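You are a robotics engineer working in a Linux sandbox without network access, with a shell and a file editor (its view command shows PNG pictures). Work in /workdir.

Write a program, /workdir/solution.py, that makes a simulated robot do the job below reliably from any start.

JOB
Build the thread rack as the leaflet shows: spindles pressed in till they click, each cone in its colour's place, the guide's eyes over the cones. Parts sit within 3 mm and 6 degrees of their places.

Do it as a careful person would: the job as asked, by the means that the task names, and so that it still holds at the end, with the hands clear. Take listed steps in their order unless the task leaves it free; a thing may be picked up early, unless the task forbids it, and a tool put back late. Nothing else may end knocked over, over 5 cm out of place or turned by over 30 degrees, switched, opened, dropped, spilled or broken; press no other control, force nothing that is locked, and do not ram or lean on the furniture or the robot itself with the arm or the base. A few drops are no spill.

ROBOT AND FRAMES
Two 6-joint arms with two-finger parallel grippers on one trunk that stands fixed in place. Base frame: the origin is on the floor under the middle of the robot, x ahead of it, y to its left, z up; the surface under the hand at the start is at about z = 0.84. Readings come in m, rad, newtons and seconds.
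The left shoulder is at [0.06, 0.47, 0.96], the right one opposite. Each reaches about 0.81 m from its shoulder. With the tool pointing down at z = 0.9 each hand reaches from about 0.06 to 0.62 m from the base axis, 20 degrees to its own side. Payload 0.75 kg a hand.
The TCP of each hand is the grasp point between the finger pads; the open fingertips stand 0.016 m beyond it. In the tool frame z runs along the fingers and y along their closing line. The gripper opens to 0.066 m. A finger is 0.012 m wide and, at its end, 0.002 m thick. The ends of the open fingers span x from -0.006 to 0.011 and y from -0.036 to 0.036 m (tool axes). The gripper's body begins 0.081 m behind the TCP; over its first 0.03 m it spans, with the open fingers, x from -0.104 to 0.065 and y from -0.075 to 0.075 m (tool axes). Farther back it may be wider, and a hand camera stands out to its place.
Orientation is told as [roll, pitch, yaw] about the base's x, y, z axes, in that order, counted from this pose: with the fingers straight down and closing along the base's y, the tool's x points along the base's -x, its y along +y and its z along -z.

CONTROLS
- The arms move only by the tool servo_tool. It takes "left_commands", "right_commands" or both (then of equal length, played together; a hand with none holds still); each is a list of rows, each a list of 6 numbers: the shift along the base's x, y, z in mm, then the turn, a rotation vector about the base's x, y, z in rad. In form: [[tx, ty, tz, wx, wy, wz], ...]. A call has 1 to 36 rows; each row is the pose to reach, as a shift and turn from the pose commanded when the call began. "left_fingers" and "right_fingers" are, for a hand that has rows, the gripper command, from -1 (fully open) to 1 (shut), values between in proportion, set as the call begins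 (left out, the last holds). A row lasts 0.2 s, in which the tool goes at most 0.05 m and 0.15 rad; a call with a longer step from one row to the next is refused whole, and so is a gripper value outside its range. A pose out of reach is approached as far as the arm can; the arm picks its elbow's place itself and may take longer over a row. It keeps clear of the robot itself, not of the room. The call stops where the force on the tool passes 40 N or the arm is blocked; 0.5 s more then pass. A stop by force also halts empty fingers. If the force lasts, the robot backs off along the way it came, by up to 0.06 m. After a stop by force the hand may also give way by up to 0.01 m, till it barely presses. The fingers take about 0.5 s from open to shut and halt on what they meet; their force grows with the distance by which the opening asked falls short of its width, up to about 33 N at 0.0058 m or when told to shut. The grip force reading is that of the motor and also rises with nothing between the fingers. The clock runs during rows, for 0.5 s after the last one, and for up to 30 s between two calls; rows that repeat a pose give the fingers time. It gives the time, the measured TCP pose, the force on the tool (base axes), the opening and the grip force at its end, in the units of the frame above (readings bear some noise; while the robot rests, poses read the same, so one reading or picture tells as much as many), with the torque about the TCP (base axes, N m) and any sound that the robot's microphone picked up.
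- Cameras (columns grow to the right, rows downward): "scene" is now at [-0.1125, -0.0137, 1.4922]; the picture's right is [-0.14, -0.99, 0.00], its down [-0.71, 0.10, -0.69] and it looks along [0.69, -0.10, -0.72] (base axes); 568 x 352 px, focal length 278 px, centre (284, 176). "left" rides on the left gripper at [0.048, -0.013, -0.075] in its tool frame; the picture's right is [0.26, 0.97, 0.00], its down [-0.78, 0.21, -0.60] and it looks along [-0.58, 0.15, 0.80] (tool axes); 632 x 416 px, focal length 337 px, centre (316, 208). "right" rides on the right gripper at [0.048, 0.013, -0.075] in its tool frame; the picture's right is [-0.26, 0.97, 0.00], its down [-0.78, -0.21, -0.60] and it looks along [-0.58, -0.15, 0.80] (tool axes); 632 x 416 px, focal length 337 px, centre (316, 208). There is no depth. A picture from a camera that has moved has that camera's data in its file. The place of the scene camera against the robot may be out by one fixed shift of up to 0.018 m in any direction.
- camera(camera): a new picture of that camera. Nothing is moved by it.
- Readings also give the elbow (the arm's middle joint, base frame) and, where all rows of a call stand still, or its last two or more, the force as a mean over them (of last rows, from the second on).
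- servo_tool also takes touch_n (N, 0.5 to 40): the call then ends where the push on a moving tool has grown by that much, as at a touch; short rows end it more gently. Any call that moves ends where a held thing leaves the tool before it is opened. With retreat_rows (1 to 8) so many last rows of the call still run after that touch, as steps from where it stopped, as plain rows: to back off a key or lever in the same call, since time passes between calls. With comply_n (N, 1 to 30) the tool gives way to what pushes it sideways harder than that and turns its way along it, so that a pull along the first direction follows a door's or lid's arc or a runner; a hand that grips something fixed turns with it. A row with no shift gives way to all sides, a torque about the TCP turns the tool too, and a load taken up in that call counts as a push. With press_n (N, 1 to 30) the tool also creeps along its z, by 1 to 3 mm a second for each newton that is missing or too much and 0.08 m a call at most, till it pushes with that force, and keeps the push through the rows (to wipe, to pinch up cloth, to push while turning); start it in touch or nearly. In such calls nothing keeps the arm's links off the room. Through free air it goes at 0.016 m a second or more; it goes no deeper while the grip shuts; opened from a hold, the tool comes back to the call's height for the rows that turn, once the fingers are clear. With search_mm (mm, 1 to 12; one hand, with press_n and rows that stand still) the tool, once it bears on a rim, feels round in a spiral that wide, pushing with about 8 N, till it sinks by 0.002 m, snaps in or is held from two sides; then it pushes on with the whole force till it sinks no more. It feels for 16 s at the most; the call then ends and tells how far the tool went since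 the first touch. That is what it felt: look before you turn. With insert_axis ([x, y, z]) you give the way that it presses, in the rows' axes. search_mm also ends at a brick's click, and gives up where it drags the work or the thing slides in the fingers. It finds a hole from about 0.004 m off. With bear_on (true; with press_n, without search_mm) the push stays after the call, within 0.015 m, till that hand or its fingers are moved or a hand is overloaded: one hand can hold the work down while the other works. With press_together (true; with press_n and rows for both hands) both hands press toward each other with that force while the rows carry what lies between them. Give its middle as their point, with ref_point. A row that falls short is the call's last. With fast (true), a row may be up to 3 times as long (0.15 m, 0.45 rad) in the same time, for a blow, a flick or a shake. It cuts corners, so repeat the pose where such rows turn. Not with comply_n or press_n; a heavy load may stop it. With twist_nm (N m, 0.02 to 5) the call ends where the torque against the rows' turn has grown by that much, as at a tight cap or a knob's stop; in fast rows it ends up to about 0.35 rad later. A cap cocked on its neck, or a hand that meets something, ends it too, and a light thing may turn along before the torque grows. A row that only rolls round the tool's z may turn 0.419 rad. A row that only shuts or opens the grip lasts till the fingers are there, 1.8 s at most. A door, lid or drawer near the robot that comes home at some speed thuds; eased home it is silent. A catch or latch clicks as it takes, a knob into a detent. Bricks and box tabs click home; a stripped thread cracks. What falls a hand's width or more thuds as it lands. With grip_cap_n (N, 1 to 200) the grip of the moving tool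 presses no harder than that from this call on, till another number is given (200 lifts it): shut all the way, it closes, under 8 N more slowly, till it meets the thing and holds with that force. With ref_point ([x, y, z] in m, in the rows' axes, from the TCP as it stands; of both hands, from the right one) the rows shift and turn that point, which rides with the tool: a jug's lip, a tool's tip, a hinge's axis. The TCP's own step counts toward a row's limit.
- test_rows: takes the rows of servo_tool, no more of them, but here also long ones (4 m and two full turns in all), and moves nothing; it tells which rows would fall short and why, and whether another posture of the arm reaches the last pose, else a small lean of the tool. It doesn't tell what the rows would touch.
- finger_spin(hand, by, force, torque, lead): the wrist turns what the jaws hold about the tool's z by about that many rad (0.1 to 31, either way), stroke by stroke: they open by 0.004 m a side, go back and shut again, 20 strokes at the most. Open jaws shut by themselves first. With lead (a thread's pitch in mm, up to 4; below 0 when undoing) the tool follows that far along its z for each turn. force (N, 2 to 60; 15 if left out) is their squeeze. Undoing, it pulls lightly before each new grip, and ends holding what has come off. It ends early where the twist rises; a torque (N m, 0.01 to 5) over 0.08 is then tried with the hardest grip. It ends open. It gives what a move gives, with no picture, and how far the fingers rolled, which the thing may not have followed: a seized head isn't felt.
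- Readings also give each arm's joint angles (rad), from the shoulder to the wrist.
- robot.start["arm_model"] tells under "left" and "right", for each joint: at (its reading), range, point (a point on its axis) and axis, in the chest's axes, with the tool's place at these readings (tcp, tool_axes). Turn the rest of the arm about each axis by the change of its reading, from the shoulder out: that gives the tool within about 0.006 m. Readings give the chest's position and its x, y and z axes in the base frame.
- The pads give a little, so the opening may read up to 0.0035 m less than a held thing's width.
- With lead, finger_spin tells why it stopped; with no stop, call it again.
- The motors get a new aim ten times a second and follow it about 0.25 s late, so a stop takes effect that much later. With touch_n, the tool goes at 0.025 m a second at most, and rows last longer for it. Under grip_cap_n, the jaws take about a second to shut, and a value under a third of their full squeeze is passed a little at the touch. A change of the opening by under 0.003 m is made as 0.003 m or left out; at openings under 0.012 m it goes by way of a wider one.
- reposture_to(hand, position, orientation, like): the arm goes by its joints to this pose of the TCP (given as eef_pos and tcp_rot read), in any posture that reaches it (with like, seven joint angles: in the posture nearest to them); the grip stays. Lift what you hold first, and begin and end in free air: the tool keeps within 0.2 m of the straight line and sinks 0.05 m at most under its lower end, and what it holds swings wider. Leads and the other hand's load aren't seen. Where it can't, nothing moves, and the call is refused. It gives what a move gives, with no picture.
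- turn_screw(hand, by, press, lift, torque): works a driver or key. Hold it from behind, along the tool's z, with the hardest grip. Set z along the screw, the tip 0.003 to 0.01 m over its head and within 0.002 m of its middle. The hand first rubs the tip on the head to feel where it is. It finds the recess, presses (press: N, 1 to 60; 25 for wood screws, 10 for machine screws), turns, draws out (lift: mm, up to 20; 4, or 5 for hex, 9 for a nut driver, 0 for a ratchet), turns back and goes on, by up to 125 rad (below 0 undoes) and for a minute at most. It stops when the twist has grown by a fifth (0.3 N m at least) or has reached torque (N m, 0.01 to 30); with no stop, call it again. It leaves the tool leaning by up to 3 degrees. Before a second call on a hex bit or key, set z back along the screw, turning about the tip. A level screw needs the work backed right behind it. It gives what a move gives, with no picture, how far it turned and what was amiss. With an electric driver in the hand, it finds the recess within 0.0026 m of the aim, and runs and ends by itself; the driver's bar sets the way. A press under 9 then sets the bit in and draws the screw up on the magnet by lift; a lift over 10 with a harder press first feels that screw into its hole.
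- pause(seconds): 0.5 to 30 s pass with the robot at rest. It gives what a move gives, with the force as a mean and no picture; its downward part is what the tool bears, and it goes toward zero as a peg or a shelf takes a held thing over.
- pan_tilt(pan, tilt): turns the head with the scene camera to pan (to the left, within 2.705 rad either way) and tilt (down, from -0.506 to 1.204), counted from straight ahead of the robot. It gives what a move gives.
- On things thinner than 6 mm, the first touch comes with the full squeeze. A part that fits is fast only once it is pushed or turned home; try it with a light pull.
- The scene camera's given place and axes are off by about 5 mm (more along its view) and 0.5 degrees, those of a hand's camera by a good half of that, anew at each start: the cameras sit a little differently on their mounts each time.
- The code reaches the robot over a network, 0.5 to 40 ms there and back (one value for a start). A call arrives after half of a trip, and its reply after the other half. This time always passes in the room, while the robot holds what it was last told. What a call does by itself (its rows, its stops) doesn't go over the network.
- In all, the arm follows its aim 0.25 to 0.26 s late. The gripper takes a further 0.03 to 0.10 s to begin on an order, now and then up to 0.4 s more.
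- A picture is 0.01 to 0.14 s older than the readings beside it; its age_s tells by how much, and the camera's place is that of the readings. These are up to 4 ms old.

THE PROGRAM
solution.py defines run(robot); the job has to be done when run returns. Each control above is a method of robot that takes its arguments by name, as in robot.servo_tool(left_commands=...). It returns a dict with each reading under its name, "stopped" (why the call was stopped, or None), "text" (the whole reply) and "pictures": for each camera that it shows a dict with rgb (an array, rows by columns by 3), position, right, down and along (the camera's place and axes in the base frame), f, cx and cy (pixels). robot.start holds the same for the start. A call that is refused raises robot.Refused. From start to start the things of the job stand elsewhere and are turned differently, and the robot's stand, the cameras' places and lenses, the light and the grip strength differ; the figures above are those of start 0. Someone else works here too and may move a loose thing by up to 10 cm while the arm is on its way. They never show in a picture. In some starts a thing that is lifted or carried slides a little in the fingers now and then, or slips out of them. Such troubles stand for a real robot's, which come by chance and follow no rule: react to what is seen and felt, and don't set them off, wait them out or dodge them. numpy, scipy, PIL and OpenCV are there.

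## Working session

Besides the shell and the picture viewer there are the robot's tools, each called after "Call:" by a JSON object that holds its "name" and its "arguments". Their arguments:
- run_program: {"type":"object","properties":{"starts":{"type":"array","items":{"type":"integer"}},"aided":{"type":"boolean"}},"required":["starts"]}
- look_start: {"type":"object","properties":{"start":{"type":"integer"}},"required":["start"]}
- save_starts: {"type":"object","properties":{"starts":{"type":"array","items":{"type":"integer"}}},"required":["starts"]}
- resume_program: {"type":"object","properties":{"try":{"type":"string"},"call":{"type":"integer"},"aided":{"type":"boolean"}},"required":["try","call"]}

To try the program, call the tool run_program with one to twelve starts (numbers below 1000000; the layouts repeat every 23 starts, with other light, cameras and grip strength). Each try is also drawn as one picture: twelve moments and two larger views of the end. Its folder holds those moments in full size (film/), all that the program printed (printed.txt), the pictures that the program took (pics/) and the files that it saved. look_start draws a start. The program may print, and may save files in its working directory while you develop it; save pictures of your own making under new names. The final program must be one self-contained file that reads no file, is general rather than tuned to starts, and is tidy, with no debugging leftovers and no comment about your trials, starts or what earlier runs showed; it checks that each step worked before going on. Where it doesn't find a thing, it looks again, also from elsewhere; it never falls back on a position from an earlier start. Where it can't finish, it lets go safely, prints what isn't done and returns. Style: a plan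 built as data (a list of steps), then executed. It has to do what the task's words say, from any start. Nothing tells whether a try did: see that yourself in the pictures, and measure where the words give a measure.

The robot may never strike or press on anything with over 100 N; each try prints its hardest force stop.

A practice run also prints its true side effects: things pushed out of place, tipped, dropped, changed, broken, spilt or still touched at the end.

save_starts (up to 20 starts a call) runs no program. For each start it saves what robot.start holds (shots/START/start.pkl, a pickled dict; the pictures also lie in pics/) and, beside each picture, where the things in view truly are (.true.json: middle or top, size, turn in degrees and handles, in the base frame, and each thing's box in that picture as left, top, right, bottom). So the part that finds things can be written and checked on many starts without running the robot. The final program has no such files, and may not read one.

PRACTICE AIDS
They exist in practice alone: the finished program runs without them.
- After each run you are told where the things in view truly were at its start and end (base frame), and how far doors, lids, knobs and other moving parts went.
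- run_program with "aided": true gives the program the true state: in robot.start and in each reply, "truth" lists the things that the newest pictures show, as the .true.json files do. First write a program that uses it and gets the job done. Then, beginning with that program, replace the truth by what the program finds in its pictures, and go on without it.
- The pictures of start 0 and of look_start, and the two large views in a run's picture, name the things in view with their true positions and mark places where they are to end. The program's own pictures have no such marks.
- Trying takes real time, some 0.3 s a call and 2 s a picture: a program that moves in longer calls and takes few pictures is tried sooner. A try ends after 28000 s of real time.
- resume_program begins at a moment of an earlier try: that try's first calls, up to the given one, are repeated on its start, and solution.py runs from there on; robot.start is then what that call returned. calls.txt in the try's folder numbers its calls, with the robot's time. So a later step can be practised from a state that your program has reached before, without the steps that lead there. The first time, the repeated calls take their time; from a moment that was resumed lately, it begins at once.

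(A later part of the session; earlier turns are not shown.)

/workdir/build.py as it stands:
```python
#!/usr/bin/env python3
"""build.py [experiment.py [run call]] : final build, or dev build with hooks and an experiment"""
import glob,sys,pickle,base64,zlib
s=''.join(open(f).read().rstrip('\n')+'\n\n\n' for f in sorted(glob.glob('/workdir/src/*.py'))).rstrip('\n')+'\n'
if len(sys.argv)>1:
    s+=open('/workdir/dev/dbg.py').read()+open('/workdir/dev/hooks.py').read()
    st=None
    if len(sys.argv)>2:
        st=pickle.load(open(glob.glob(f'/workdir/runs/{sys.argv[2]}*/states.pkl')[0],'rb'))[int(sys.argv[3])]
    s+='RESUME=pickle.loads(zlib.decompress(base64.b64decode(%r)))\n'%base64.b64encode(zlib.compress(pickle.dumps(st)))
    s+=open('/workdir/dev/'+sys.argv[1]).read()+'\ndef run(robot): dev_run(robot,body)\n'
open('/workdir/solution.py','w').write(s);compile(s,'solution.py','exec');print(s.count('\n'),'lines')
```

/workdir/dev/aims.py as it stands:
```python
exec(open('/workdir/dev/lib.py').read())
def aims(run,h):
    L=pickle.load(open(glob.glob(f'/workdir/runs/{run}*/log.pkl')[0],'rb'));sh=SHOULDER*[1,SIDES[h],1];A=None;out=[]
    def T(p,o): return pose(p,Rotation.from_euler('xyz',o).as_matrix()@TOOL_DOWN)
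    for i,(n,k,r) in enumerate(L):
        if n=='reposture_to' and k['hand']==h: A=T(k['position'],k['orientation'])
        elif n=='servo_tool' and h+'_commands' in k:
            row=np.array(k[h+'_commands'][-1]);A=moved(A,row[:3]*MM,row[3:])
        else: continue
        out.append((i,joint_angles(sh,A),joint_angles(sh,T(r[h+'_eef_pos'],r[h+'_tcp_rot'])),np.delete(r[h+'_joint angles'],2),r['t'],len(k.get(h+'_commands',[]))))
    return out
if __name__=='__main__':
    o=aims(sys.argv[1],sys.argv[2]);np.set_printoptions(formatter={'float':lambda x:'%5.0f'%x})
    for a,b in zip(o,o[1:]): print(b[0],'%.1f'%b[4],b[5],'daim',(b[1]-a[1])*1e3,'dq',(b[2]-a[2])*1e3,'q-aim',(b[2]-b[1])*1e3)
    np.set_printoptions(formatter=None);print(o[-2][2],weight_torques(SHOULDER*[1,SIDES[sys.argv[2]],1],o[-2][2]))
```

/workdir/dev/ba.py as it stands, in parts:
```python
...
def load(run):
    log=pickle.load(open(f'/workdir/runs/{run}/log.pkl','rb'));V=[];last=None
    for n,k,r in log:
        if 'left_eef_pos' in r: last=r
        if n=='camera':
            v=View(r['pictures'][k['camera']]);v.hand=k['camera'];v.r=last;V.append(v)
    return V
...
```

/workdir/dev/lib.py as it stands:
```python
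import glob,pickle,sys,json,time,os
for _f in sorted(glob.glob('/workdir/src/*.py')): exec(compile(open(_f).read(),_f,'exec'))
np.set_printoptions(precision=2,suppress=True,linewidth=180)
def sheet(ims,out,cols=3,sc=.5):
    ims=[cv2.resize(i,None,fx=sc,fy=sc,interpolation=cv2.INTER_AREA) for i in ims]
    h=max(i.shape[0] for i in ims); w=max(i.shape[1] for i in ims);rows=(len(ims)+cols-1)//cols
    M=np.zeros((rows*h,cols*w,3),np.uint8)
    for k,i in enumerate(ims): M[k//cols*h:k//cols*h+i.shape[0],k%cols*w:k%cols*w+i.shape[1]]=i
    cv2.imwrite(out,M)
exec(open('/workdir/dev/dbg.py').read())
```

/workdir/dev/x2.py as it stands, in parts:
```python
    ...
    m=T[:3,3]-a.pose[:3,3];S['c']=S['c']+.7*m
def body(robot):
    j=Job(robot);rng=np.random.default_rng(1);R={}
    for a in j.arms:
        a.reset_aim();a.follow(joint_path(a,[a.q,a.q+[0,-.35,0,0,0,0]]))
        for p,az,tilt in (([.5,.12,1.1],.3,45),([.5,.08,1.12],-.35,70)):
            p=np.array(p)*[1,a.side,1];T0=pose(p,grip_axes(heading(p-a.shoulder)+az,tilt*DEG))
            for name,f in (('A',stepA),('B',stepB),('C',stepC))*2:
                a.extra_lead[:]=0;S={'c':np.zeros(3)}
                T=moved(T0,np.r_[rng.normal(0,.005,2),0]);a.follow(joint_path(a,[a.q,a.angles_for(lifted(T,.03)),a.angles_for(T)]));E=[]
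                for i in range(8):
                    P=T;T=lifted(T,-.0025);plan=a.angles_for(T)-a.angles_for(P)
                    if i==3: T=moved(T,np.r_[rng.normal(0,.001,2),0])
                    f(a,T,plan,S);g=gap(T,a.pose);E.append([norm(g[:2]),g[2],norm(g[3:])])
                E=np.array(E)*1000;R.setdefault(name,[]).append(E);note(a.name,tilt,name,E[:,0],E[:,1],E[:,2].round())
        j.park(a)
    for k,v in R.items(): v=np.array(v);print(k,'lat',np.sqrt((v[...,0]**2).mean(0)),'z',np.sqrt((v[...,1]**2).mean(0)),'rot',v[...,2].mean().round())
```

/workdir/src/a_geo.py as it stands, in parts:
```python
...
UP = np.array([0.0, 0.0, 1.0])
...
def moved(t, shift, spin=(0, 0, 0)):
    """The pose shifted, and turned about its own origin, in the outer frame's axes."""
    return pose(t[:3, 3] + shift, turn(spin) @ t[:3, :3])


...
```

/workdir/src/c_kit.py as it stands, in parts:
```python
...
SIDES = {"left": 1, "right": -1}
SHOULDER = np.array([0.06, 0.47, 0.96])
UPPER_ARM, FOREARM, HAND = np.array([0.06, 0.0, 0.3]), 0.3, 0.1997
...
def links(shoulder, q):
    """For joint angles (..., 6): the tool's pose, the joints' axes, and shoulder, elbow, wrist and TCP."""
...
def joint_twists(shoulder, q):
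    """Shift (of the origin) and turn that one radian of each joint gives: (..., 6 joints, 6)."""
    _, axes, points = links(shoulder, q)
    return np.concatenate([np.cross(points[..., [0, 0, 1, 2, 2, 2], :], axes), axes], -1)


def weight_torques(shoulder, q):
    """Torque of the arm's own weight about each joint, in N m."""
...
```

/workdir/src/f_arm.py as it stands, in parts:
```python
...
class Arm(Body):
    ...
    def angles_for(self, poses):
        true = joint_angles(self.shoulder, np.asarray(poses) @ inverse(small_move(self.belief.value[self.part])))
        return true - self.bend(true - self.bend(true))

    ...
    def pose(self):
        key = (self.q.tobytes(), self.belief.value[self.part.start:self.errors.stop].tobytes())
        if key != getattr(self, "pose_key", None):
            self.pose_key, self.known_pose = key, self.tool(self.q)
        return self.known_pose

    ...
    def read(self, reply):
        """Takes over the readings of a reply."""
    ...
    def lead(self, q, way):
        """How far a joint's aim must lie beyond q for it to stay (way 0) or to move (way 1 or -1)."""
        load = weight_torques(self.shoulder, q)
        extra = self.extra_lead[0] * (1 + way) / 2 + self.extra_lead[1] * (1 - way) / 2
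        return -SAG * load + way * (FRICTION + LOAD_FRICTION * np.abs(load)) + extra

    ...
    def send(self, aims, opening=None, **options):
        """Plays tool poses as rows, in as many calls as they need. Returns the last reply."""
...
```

```bash
cd /workdir/dev; python3 aims.py 016 right | sed 's/  */ /g' | tail -32 | cut -c1-130
```

```text
202 222.8 1 daim [ 1 0 1 -3 -0 4] dq [ -1 0 4 -6 -2 8] q-aim [ 2 20 7 -11 -2 9]
203 223.6 1 daim [ 1 2 3 -8 -0 10] dq [ 0 0 1 -2 1 8] q-aim [ 1 19 5 -5 -1 7]
204 225.9 9 daim [ 7 9 -62 76 24 -85] dq [ 9 -1 -67 94 35 -107] q-aim [ 3 9 1 13 11 -14]
205 226.6 1 daim [ -5 7 7 -14 -3 13] dq [ -1 5 7 -13 -9 16] q-aim [ 7 6 1 14 5 -11]
206 227.3 1 daim [ -3 -14 7 -7 -7 9] dq [ -1 -0 5 -12 -3 8] q-aim [ 8 20 -1 10 9 -13]
207 228.0 1 daim [ -0 16 8 -20 -4 19] dq [ -2 2 13 -29 -10 34] q-aim [ 7 6 4 1 3 2]
208 228.7 1 daim [ 6 -15 9 -17 0 21] dq [ -0 2 6 -12 -1 11] q-aim [ 1 23 1 6 2 -7]
209 229.4 1 daim [ 1 2 5 -10 0 11] dq [ 1 0 4 -7 2 7] q-aim [ 1 21 1 9 4 -11]
210 230.4 1 daim [ 7 17 4 -13 2 15] dq [ 8 10 2 -25 7 30] q-aim [ 1 14 -2 -3 9 4]
211 231.1 1 daim [ -10 -27 6 -7 -2 8] dq [ -6 -8 14 -3 -11 6] q-aim [ 5 32 7 1 0 2]
212 231.8 1 daim [ 4 28 -7 -9 -0 14] dq [ 1 5 -1 -4 1 8] q-aim [ 3 10 12 7 2 -4]
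213 234.1 9 daim [ 3 -22 -29 91 16 -102] dq [ 0 -21 -37 76 19 -92] q-aim [ -1 11 4 -8 5 6]
214 234.8 1 daim [ 6 6 6 -13 -3 15] dq [ 5 4 2 4 -2 1] q-aim [ -2 9 -0 9 7 -7]
215 235.6 1 daim [ -13 1 8 -15 -3 17] dq [ -6 3 7 -11 -7 8] q-aim [ 5 10 -1 13 3 -16]
216 236.3 1 daim [ 6 0 7 -12 -2 14] dq [ 0 0 8 -15 -0 21] q-aim [ -0 10 0 9 5 -9]
217 237.0 1 daim [ -0 4 2 -9 -3 10] dq [ -0 1 5 -14 -2 16] q-aim [ -0 7 3 4 6 -3]
218 237.7 1 daim [ 0 3 5 -13 -3 15] dq [ 0 2 6 -14 -2 17] q-aim [ -1 6 4 3 7 -1]
219 238.6 1 daim [ 0 3 5 -14 -3 16] dq [ -1 3 8 -14 -10 14] q-aim [ -1 6 6 3 -1 -3]
220 239.3 1 daim [ -8 2 5 -12 -2 13] dq [ -0 3 -1 -1 1 1] q-aim [ 6 8 0 14 3 -15]
221 240.1 1 daim [ 6 1 7 -15 -2 17] dq [ -0 3 7 -20 1 20] q-aim [ 0 10 0 9 6 -13]
222 242.4 9 daim [ 2 -35 -24 92 19 -105] dq [ 1 -35 -29 99 21 -113] q-aim [ -1 10 -4 15 9 -20]
223 243.1 1 daim [ 0 6 6 -13 -3 15] dq [ -1 4 15 -29 -6 35] q-aim [ -2 8 4 -1 6 1]
224 243.8 1 daim [ 2 2 5 -11 -0 13] dq [ 1 1 7 -16 -4 17] q-aim [ -4 8 7 -5 2 4]
225 244.5 1 daim [ 2 2 5 -11 -1 13] dq [ 3 3 -0 -6 1 8] q-aim [ -3 9 2 0 4 -2]
226 245.2 1 daim [ -6 -3 14 -17 -9 18] dq [ 0 1 18 -24 -7 25] q-aim [ 3 12 6 -7 7 6]
227 245.9 1 daim [ -5 -1 2 -0 -5 -1] dq [ -0 -1 5 -0 -8 -1] q-aim [ 7 12 9 -7 4 6]
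228 246.6 1 daim [ -6 0 4 -3 -7 2] dq [ -7 0 -1 2 -4 -0] q-aim [ 7 12 5 -1 6 4]
229 247.3 1 daim [ -1 1 8 -16 -4 17] dq [ -2 0 5 -8 -5 6] q-aim [ 5 11 3 6 5 -8]
230 248.1 1 daim [ 0 2 8 -20 -3 22] dq [ -0 -0 6 -21 -4 22] q-aim [ 5 9 0 5 4 -8]
231 252.8 21 daim [-1062 -652 50 611 476 -8] dq [-1060 -644 56 607 479 -2] q-aim [ 6 16 6 1 7 -2]
232 253.9 3 daim [ -109 -64 1 62 48 -0] dq [ -110 -63 2 60 47 -4] q-aim [ 6 17 7 -1 5 -5]
[-0.19 -0.43 1.65 -0.66 0.96 -1.74] [ 0. 1.93 3.28 0.24 0.4 -0.03]
```

```bash
cd /workdir; python3 - <<'EOF'
s=open('dev/x2.py').read()
s=s.replace("def body(robot):",'''def stepD(a,T,plan,S,gain=.5):
    T2=moved(T,S['c']);q=a.angles_for(T2);way=np.tanh(plan/.001);off=q[0]-a.q[0]
    if abs(off)<.006:
        wrist=T2[:3,3]-HAND*T2[:3,2]-a.shoulder;side=np.cross(UP,wrist)
        q=a.angles_for(moved(T2,0,np.cross(T2[:3,2],side)*off/HAND));way[0]=0
    else: way[0]=np.sign(off)*.6
    a.send([links(a.shoulder,q+a.lead(q,way))[0]])
    S['c']=S['c']+gain*(T[:3,3]-a.pose[:3,3])*(way[0]==0)
def stepE(a,T,plan,S): stepD(a,T,plan,S,.25)
def body(robot):''').replace("(('A',stepA),('B',stepB),('C',stepC))*2","(('D',stepD),('E',stepE))*3")
open('dev/x2.py','w').write(s)
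EOF
./build.py x2.py
```

```text
1479 lines
```

Call:
{"name": "run_program", "arguments": {"starts": [0], "aided": true}}

```text
start 0: the program ran to its end; ended at 253 s after 232 calls; force stops 0; side effects: none; picture: runs/017_start0/film.png
truly, at the start (base frame, m): cone pad middle [0.33, 0.235, 0.855], turned 109.0 degrees; cone holder middle [0.515, -0.251, 0.869], turned -86.0 degrees; cone pad middle [0.39, 0.335, 0.844], turned -67.0 degrees; cone holder middle [0.397, -0.29, 0.869], turned -49.0 degrees; cone pad middle [0.606, 0.165, 0.855], turned 38.0 degrees; cone holder middle [0.622, -0.303, 0.865], turned 106.0 degrees; cone of thread middle [0.555, -0.37, 0.904], turned -90.0 degrees; cone of thread middle [0.321, -0.546, 0.863], turned -173.0 degrees; cone of thread middle [0.46, -0.37, 0.904], turned -90.0 degrees; square mast middle [0.51, 0.235, 0.951], turned -90.0 degrees; thread guide middle [0.374, -0.09, 0.862], turned -90.0 degrees; spindle middle [0.365, 0.09, 0.896], turned -90.0 degrees; spindle middle [0.46, 0.09, 0.896], turned -90.0 degrees; spindle middle [0.555, 0.09, 0.896], turned -90.0 degrees; thread kit board middle [0.46, -0.09, 0.86], turned -90.0 degrees; thread rack base middle [0.525, -0.09, 0.873], turned -90.0 degrees
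truly, at the end (base frame, m): cone pad middle [0.33, 0.235, 0.855], turned 109.0 degrees; cone holder middle [0.515, -0.251, 0.869], turned -86.0 degrees; cone pad middle [0.39, 0.335, 0.844], turned -67.0 degrees; cone holder middle [0.397, -0.29, 0.869], turned -49.0 degrees; cone pad middle [0.606, 0.165, 0.855], turned 38.0 degrees; cone holder middle [0.622, -0.303, 0.865], turned 106.0 degrees; cone of thread middle [0.555, -0.37, 0.904], turned -90.0 degrees; cone of thread middle [0.321, -0.546, 0.863], turned -173.0 degrees; cone of thread middle [0.46, -0.37, 0.904], turned -90.0 degrees; square mast middle [0.51, 0.235, 0.951], turned -90.0 degrees; thread guide middle [0.374, -0.09, 0.862], turned -90.0 degrees; spindle middle [0.365, 0.09, 0.896], turned -90.0 degrees; spindle middle [0.46, 0.09, 0.896], turned -90.0 degrees; spindle middle [0.555, 0.09, 0.896], turned -90.0 degrees
D lat [1.  0.9 0.7 0.7 0.7 0.8 0.9 0.9] z [1.6 1.4 1.2 1.7 1.1 0.9 1.4 0.8] rot 7.0
E lat [1.  1.  0.9 1.2 0.9 0.9 0.8 0.9] z [1.8 1.8 1.3 2.1 1.7 0.7 1.2 0.7] rot 7.0
calls 233 pics 0 t 253.5 real 146
```

```bash
cd /workdir; cut -c1-170 runs/017_start0/detail.txt | head -40
```

```text
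left 45 D [0.9 0.4 0.4 0.6 0.2 0.5 1.  0.7] [ 0.8  1.5  1.5  2.1  2.   1.  -3.2 -0.8] [ 7.  6.  9. 13. 15. 15. 10. 11.]
left 45 E [1.4 1.1 0.7 0.8 0.3 1.  1.4 1.6] [-0.  -2.  -0.4 -1.4 -3.5 -1.5  0.2 -0.4] [10.  5.  5.  3.  1.  5.  6.  9.]
left 45 D [1.5 0.9 0.6 0.1 0.5 0.2 0.7 1.2] [ 0.1  2.5 -0.3 -3.4 -0.8 -0.  -0.3  1. ] [6. 6. 4. 3. 5. 3. 2. 5.]
left 45 E [1.  0.  0.2 1.5 1.2 1.  0.6 0.2] [ 1.5 -1.8 -2.2  0.2  0.8  0.2  0.6  0.4] [12. 12. 15.  4.  5.  4.  5.  5.]
left 45 D [0.7 2.  0.8 0.8 0.8 1.3 0.3 0.1] [-0.9  0.4  0.8  0.5  0.9  1.  -0.6  1.9] [ 6. 13.  7.  7.  8.  7.  5.  6.]
left 45 E [0.9 0.5 0.1 0.7 1.  0.8 0.8 0.7] [ 1.4  3.6  0.5  3.1  0.2 -0.1 -0.3 -1.2] [ 9.  7.  4. 17. 15. 14. 13. 11.]
left 70 D [0.2 0.5 1.  1.1 0.8 0.6 0.4 0.4] [ 0.4  0.7 -0.4 -0.8 -0.6 -0.2 -0.2 -0.6] [ 6.  9. 11. 13. 13.  9.  9. 10.]
left 70 E [0.6 1.  0.8 1.  0.3 0.3 0.2 0.8] [ 0.  -0.3 -0.2 -4.2 -2.2  0.6  1.1  0.6] [3. 3. 0. 9. 9. 3. 2. 4.]
left 70 D [1.4 0.6 0.4 0.5 0.8 0.6 1.2 0.8] [ 0.5 -1.6 -1.7  0.7  0.8 -0.2 -0.1 -0. ] [4. 2. 4. 4. 3. 3. 2. 7.]
left 70 E [1.2 1.8 1.  1.3 0.6 1.1 0.7 0.5] [ 0.8  0.9 -1.6 -0.2 -0.8 -1.2 -1.8 -0.2] [6. 9. 8. 3. 5. 4. 6. 5.]
left 70 D [1.2 0.4 0.5 0.8 0.8 1.6 1.3 0.6] [-0.2 -0.9 -0.5  0.5  0.3 -0.   0.1  0.5] [10.  4.  3.  6.  6.  8.  4.  4.]
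left 70 E [1.1 0.8 0.6 0.5 0.9 0.4 0.1 0.7] [ 0.7 -0.8 -0.2 -0.5 -0.4  0.3 -0.1  0.2] [6. 5. 4. 4. 4. 3. 4. 3.]
right 45 D [0.8 0.9 0.2 0.7 0.5 0.6 0.9 0.7] [ 3.5  1.6  3.1  1.7 -0.1  0.3 -2.6 -0.3] [ 8.  8. 13. 13. 11. 11.  9. 10.]
right 45 E [0.8 0.6 1.  0.4 0.3 0.8 0.6 0.4] [ 2.6  2.3  2.3  2.6  1.6 -0.5 -0.   1.3] [ 7.  8.  5. 10. 10.  8.  9. 12.]
right 45 D [0.4 0.7 0.6 0.7 0.9 0.9 1.1 1.4] [ 2.8  1.  -0.1  0.1 -1.1 -0.5 -1.2 -0.4] [ 7.  7.  7.  8.  6.  6.  9. 12.]
right 45 E [0.6 0.4 0.9 0.7 0.6 0.1 0.3 0.5] [ 1.5  2.5 -0.4 -0.4  0.4 -0.4 -1.4 -1. ] [11. 12. 11. 10.  7.  7.  6.  6.]
right 45 D [1.7 1.4 0.9 0.6 0.8 0.8 1.  0.7] [ 2.4  2.4 -1.   1.8 -0.   1.5  2.1  0.2] [ 7. 18. 12. 10.  8. 10. 12. 13.]
right 45 E [1.3 1.1 1.2 1.7 0.4 0.3 0.8 0.7] [4.6 2.7 2.4 3.1 2.5 0.9 0.8 0.8] [ 8.  7.  7.  8. 10. 11. 12.  9.]
right 70 D [0.7 0.7 0.9 0.6 0.7 0.3 0.4 1.5] [ 0.4  0.4 -0.3  0.5 -0.1 -0.3 -0.6 -0.7] [4. 5. 6. 7. 7. 6. 4. 6.]
right 70 E [1.5 1.5 1.9 1.8 1.6 1.7 1.6 2. ] [-0.2 -0.5  0.3 -0.2  0.8  0.7 -0.8 -0.5] [3. 2. 3. 4. 2. 3. 3. 3.]
right 70 D [0.9 0.7 0.7 1.2 1.1 0.7 0.8 1.1] [ 1.3  0.2  0.1 -2.9 -2.4 -2.4 -1.   0.3] [ 4.  3.  4.  6.  7. 11. 10. 10.]
right 70 E [1.1 0.5 0.4 0.2 0.3 1.  0.7 0.8] [ 1.4  0.1 -0.2 -1.6  0.7 -0.2 -2.6 -0.4] [3. 4. 4. 5. 4. 2. 7. 4.]
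right 70 D [0.2 0.7 0.6 0.7 0.4 0.8 1.1 0.3] [ 0.6 -0.  -0.8  1.   0.2 -0.3 -0.1 -0.8] [2. 2. 3. 3. 3. 2. 3. 1.]
right 70 E [0.5 0.6 0.6 2.3 1.2 0.9 0.3 0.4] [-0.6 -0.4 -0.4 -2.3 -2.5 -0.6  1.4  0.9] [ 2.  5.  4. 11.  6.  9.  7.  6.]
```

```bash
cd /workdir/dev; cat > a3.py <<'EOF'
from aims import *
np.set_printoptions(precision=4)
for run,h in (('017','right'),('017','left'),('013','right')):
    o=aims(run,h);L=pickle.load(open(glob.glob(f'/workdir/runs/{run}*/log.pkl')[0],'rb'));sh=SHOULDER*[1,SIDES[h],1]
    T=[];E=[];G=[]
    for i,aim,q,qj,t,n in o[3:]:
        r=L[i][2];F=np.array(r[h+'_force']);M=np.array(r[h+'_wrist_torque']);p=np.array(r[h+'_eef_pos'])
        T.append(joint_twists(sh,q)@np.r_[F,M+np.cross(p,F)]);E.append(q-aim);G.append(weight_torques(sh,q))
    T,E,G=map(np.array,(T,E,G))
    for k in range(6):
        A=np.c_[T[:,k],G[:,k]] if k else T[:,:1];c,*_=np.linalg.lstsq(A,E[:,k],rcond=None)
        print(run,h,k,c,'res %.1f of %.1f'%((E[:,k]-A@c).std()*1e3,E[:,k].std()*1e3),'tau std %.2f'%T[:,k].std())
EOF
python3 a3.py
```

```text
017 right 0 [0.0014] res 2.5 of 2.5 tau std 0.35
017 right 1 [0.0082 0.0035] res 4.0 of 6.1 tau std 0.63
017 right 2 [0.0018 0.0016] res 3.4 of 3.5 tau std 0.48
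017 right 3 [0.0027 0.0364] res 5.3 of 8.2 tau std 0.22
017 right 4 [0.0014 0.0203] res 4.5 of 4.4 tau std 0.40
017 right 5 [0.1008 0.0656] res 6.9 of 8.3 tau std 0.04
017 left 0 [-0.0002] res 1.5 of 1.5 tau std 0.37
017 left 1 [0.0076 0.0036] res 4.8 of 7.0 tau std 0.66
017 left 2 [0.0017 0.0018] res 4.6 of 4.7 tau std 0.55
017 left 3 [0.0109 0.0259] res 6.2 of 6.7 tau std 0.22
017 left 4 [0.0032 0.0178] res 4.7 of 4.6 tau std 0.47
017 left 5 [0.0522 0.1033] res 6.8 of 7.3 tau std 0.05
013 right 0 [-0.0004] res 2.4 of 2.3 tau std 0.43
013 right 1 [0.0049 0.0035] res 4.6 of 5.4 tau std 0.60
013 right 2 [0.0021 0.0032] res 2.8 of 3.5 tau std 0.99
013 right 3 [0.0261 0.0174] res 3.9 of 4.9 tau std 0.12
013 right 4 [0.0024 0.0126] res 3.0 of 3.3 tau std 0.51
013 right 5 [-0.0047 -0.2837] res 5.1 of 5.1 tau std 0.04
```

```bash
cd /workdir; ls; wc -l src/*.py dev/*.py; cat build.py; cat src/a_geo.py src/b_solids.py
```

```text
build.py
dev
mont.py
pics
runs
shots
solution.py
src
start0
v
zoom.py
   116 src/a_geo.py
   162 src/b_solids.py
   147 src/c_kit.py
    68 src/d_belief.py
   250 src/e_vision.py
   165 src/f_arm.py
   138 src/g_cell.py
   181 src/h_lookout.py
    89 src/i_kinds.py
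    40 src/k_job.py
     4 dev/a2.py
    12 dev/a3.py
    15 dev/aims.py
    22 dev/ba.py
    46 dev/ba1.py
    49 dev/ba2.py
    49 dev/ba3.py
    20 dev/c1.py
    17 dev/dbg.py
    29 dev/dims.py
    21 dev/e1.py
    20 dev/e2.py
    26 dev/e3.py
    20 dev/e4.py
    22 dev/e5.py
    10 dev/e6.py
    17 dev/f1.py
    70 dev/f2.py
    11 dev/f3.py
    29 dev/f4.py
    99 dev/geo.py
    49 dev/h0.py
    59 dev/hooks.py
    11 dev/ke.py
    32 dev/ke2.py
    40 dev/kin0.py
    31 dev/kp.py
     5 dev/lg.py
    10 dev/lib.py
    11 dev/plot.py
   125 dev/solids.py
    17 dev/t1.py
    14 dev/t2.py
    12 dev/tb.py
    34 dev/vis0.py
    15 dev/x1.py
    42 dev/x2.py
  2471 total
#!/usr/bin/env python3
"""build.py [experiment.py [run call]] : final build, or dev build with hooks and an experiment"""
import glob,sys,pickle,base64,zlib
s=''.join(open(f).read().rstrip('\n')+'\n\n\n' for f in sorted(glob.glob('/workdir/src/*.py'))).rstrip('\n')+'\n'
if len(sys.argv)>1:
    s+=open('/workdir/dev/dbg.py').read()+open('/workdir/dev/hooks.py').read()
    st=None
    if len(sys.argv)>2:
        st=pickle.load(open(glob.glob(f'/workdir/runs/{sys.argv[2]}*/states.pkl')[0],'rb'))[int(sys.argv[3])]
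    s+='RESUME=pickle.loads(zlib.decompress(base64.b64decode(%r)))\n'%base64.b64encode(zlib.compress(pickle.dumps(st)))
    s+=open('/workdir/dev/'+sys.argv[1]).read()+'\ndef run(robot): dev_run(robot,body)\n'
open('/workdir/solution.py','w').write(s);compile(s,'solution.py','exec');print(s.count('\n'),'lines')
"""Builds the thread rack of the leaflet with a two-armed robot."""
import dataclasses
import functools
import itertools
import math

import cv2
import numpy as np
from scipy import ndimage, optimize, spatial
from scipy.spatial.transform import Rotation

# ---------------------------------------------------------------------------
# Poses: 4 x 4 matrices in metres
# ---------------------------------------------------------------------------
MM = 0.001
DEG = math.pi / 180
X, Y, Z = range(3)
UP = np.array([0.0, 0.0, 1.0])
TOOL_DOWN = np.diag([-1.0, 1.0, -1.0])


def turn(vector):
    return cv2.Rodrigues(np.asarray(vector, float))[0]


def turn_of(matrix):
    return Rotation.from_matrix(matrix[:3, :3]).as_rotvec()


def rot(axis, angle):
    """Turn about axis X, Y or Z; an array of angles gives an array of matrices."""
    i, j = (axis + 1) % 3, (axis + 2) % 3
    out = np.zeros(np.shape(angle) + (3, 3))
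    out[..., axis, axis] = 1
    out[..., i, i] = out[..., j, j] = np.cos(angle)
    out[..., j, i] = np.sin(angle)
    out[..., i, j] = -out[..., j, i]
    return out


def pose(place=(0, 0, 0), rotation=None):
    out = np.eye(4)
    out[:3, 3] = place
    if rotation is not None:
        out[:3, :3] = rotation
    return out


def inverse(t):
    return pose(-t[:3, :3].T @ t[:3, 3], t[:3, :3].T)


def apply(t, points):
    return np.asarray(points, float) @ t[:3, :3].T + t[:3, 3]


def moved(t, shift, spin=(0, 0, 0)):
    """The pose shifted, and turned about its own origin, in the outer frame's axes."""
    return pose(t[:3, 3] + shift, turn(spin) @ t[:3, :3])


def lifted(t, height):
    return moved(t, UP * height)


def gap(a, b):
    """Shift and turn that take pose a to pose b."""
    return np.r_[b[:3, 3] - a[:3, 3], turn_of(b[:3, :3] @ a[:3, :3].T)]


def small_move(six):
    return pose(six[:3], turn(six[3:]))


def adjoint(t):
    """Takes a small shift and turn from a pose's own axes to the outer frame."""
    out = np.zeros((6, 6))
    out[:3, :3] = out[3:, 3:] = t[:3, :3]
    out[:3, 3:] = np.cross(t[:3, 3], t[:3, :3].T).T
    return out


def between(a, b, count):
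    """Poses on the straight way from a to b, without a."""
    step = gap(a, b) / count
    return [moved(a, step[:3] * i, step[3:] * i) for i in range(1, count + 1)]


def norm(v):
    return np.sqrt(np.square(v).sum(-1))


def unit(v):
    v = np.asarray(v, float)
    return v / np.maximum(norm(v), 1e-12)[..., None]


def swing(a, b):
    """The shortest turn, as a vector, that takes direction a to direction b."""
    axis = np.cross(a, b)
    return unit(axis) * math.atan2(norm(axis), np.dot(a, b))


def lean(t):
    """Angle between a pose's z axis and the vertical."""
    return math.acos(np.clip(t[2, 2], -1, 1))


def heading(v):
    return math.atan2(v[1], v[0])


def wrap(a, period=2 * math.pi):
    return (a + period / 2) % period - period / 2


# ---------------------------------------------------------------------------
# Solids and the shapes made of them (sizes in mm)
# ---------------------------------------------------------------------------
def thinned(points, spacing):
    return points[np.unique(np.round(points / spacing), axis=0, return_index=True)[1]]


class Hull:
    """A convex solid, given by its corners."""

    def __init__(self, corners):
        self.corners = np.array(corners, float) * MM
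        hull = spatial.ConvexHull(self.corners)
        self.planes = np.unique(hull.equations.round(7), axis=0)
        self.faces = self.corners[hull.simplices]

    def skin(self, spacing):
        """Points all over the surface."""
        points = []
        for face in self.faces:
            n = int(norm(face - face[[1, 2, 0]]).max() / spacing * 2) + 1
            shares = [(i, j, n - i - j) for i in range(n + 1) for j in range(n + 1 - i)]
            points.append(np.array(shares) @ face / n)
        return np.vstack([self.corners, thinned(np.vstack(points), spacing)])

    def distance(self, points):
        return (points @ self.planes[:, :3].T + self.planes[:, 3]).max(1)

    def hides(self, points, eye, margin):
        """Whether the line from each point to the eye passes through the solid."""
        start = points @ self.planes[:, :3].T + self.planes[:, 3] - margin
        rate = (eye - points) @ self.planes[:, :3].T
        cut = -start / np.where(np.abs(rate) < 1e-12, 1e-12, rate)
        entering = rate <= -1e-12
        return (np.where(entering, cut, 0).max(1, initial=0)
                < np.where(entering, 1, cut).min(1, initial=1))


def block(x0, x1, y0, y1, z0, z1):
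    return Hull(list(itertools.product((x0, x1), (y0, y1), (z0, z1))))


class Frustum:
    """A cut cone along z, with radius r0 at z0 and r1 at z1, and perhaps a bore."""

    def __init__(self, z0, r0, z1, r1, bore=0.0, at=(0, 0)):
        self.z0, self.r0, self.z1, self.r1, self.bore = np.array([z0, r0, z1, r1, bore]) * MM
        self.at = np.array([*at, 0.0]) * MM
        self.slope = (self.r1 - self.r0) / (self.z1 - self.z0)
        self.corners = np.vstack([circle(z, r, at, 16)[0] for z, r in ((z0, r0), (z1, r1))])

    def radius(self, z):
        return self.r0 + self.slope * (z - self.z0)

    def skin(self, spacing):
        heights = np.linspace(self.z0, self.z1, int((self.z1 - self.z0) / spacing) + 2)
        return np.vstack([circle(z / MM, self.radius(z) / MM, self.at / MM, int(6 * self.r0 / spacing) + 4)[0]
                          for z in heights])

    def distance(self, points):
        p = points - self.at
        out = norm(p[:, :2]) - self.radius(np.clip(p[:, 2], self.z0, self.z1))
        return np.maximum(out, np.maximum(self.z0 - p[:, 2], p[:, 2] - self.z1))

    def hides(self, points, eye, margin):
        p, ray = points - self.at, eye - points
        rise = np.where(np.abs(ray[:, 2]) < 1e-9, 1e-9, ray[:, 2])
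        ends = np.sort([(self.z0 - margin - p[:, 2]) / rise, (self.z1 + margin - p[:, 2]) / rise], axis=0)
        near, far = np.clip(ends, 0, 1)
        r, growth = self.radius(p[:, 2]) + margin, self.slope * rise
        a = (ray[:, :2] ** 2).sum(1) - growth ** 2
        b = (p[:, :2] * ray[:, :2]).sum(1) - r * growth
        steps = np.array([near, far, np.clip(-b / np.maximum(a, 1e-12), near, far)])
        off_axis = norm(p[:, :2] + steps[..., None] * ray[:, :2])
        inside = (off_axis < r + steps * growth).any(0)
        return (near < far) & inside & (off_axis.max(0) > self.bore - margin)

    def outline(self, eye, count):
        """The two lines along which the side turns away from the eye."""
        e = eye - self.at
        ratio = self.radius(e[2]) / max(math.hypot(e[0], e[1]), 1e-9)
        if abs(ratio) >= 1:
            return []
        angles = heading(e) + np.array([-1, 1]) * math.acos(ratio)
        return [segment(*((self.at + [r * math.cos(a), r * math.sin(a), z]) / MM
                          for z, r in ((self.z0, self.r0), (self.z1, self.r1))), count) for a in angles]


class Ball:
    def __init__(self, r):
        self.r = r * MM
        self.corners = np.vstack([np.eye(3), -np.eye(3)]) * self.r

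    def distance(self, points):
        return norm(points) - self.r

    def hides(self, points, eye, margin):
        ray = eye - points
        nearest = np.clip(-(points * ray).sum(1) / (ray ** 2).sum(1), 0, 1)
        return norm(points + nearest[:, None] * ray) < self.r + margin


def segment(a, b, count=None):
    """Points on a straight edge, and its direction at each."""
    a, b = np.array(a, float), np.array(b, float)
    count = count or int(np.clip(norm(b - a) / 1.5, 5, 60))
    share = (np.arange(count) + 1) / (count + 1)
    return (a + share[:, None] * (b - a)) * MM, np.tile(unit(b - a), (count, 1))


def circle(z, r, at=(0, 0), count=None):
    count = count or int(np.clip(r * 4, 24, 72))
    a = np.arange(count) * 2 * math.pi / count
    points = np.c_[at[0] + r * np.cos(a), at[1] + r * np.sin(a), np.full(count, z)]
    return points * MM, np.c_[-np.sin(a), np.cos(a), np.zeros(count)]


def rectangle(x0, x1, y0, y1, z):
    corners = [(x0, y0, z), (x1, y0, z), (x1, y1, z), (x0, y1, z)]
    return [segment(corners[i - 1], corners[i]) for i in range(4)]


def uprights(x0, x1, y0, y1, z0, z1):
    return [segment((x, y, z0), (x, y, z1)) for x in (x0, x1) for y in (y0, y1)]


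def block_edges(x0, x1, y0, y1, z0, z1):
    return rectangle(x0, x1, y0, y1, z0) + rectangle(x0, x1, y0, y1, z1) + uprights(x0, x1, y0, y1, z0, z1)


class Shape:
    """A kind of thing: its solids, its sharp edges, and the round sides that show an outline."""

    def __init__(self, solids, edges=(), sides=()):
        self.solids, self.edges, self.sides = solids, list(edges), sides
        self.corners = np.vstack([s.corners for s in solids])
        self.middle = (self.corners.min(0) + self.corners.max(0)) / 2
        self.size = norm(self.corners - self.middle).max()
        self.height = self.corners[:, Z].max()

    def skin(self):
        return np.vstack([s.skin(7 * MM) for s in self.solids])

    def contour(self, eye):
        """Points, directions and edge numbers of all that may show as an edge from the eye."""
        lines = list(self.edges)
        for side in self.sides:
            lines += side.outline(eye, int(np.clip((side.z1 - side.z0) / (2 * MM), 4, 40)))
        return (np.vstack([p for p, _ in lines]), np.vstack([d for _, d in lines]),
                np.concatenate([np.full(len(p), i) for i, (p, _) in enumerate(lines)]))

    def hides(self, points, eye, margin):
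        hidden = np.zeros(len(points), bool)
        ray, offset = unit(eye - points), self.middle - points
        near = (offset ** 2).sum(1) - (offset * ray).sum(1) ** 2 < (self.size + abs(margin) * 2) ** 2
        if near.any():
            hidden[near] = np.any([s.hides(points[near], eye, margin) for s in self.solids], axis=0)
        return hidden

    def distance(self, points):
        return np.min([s.distance(points) for s in self.solids], axis=0)
```

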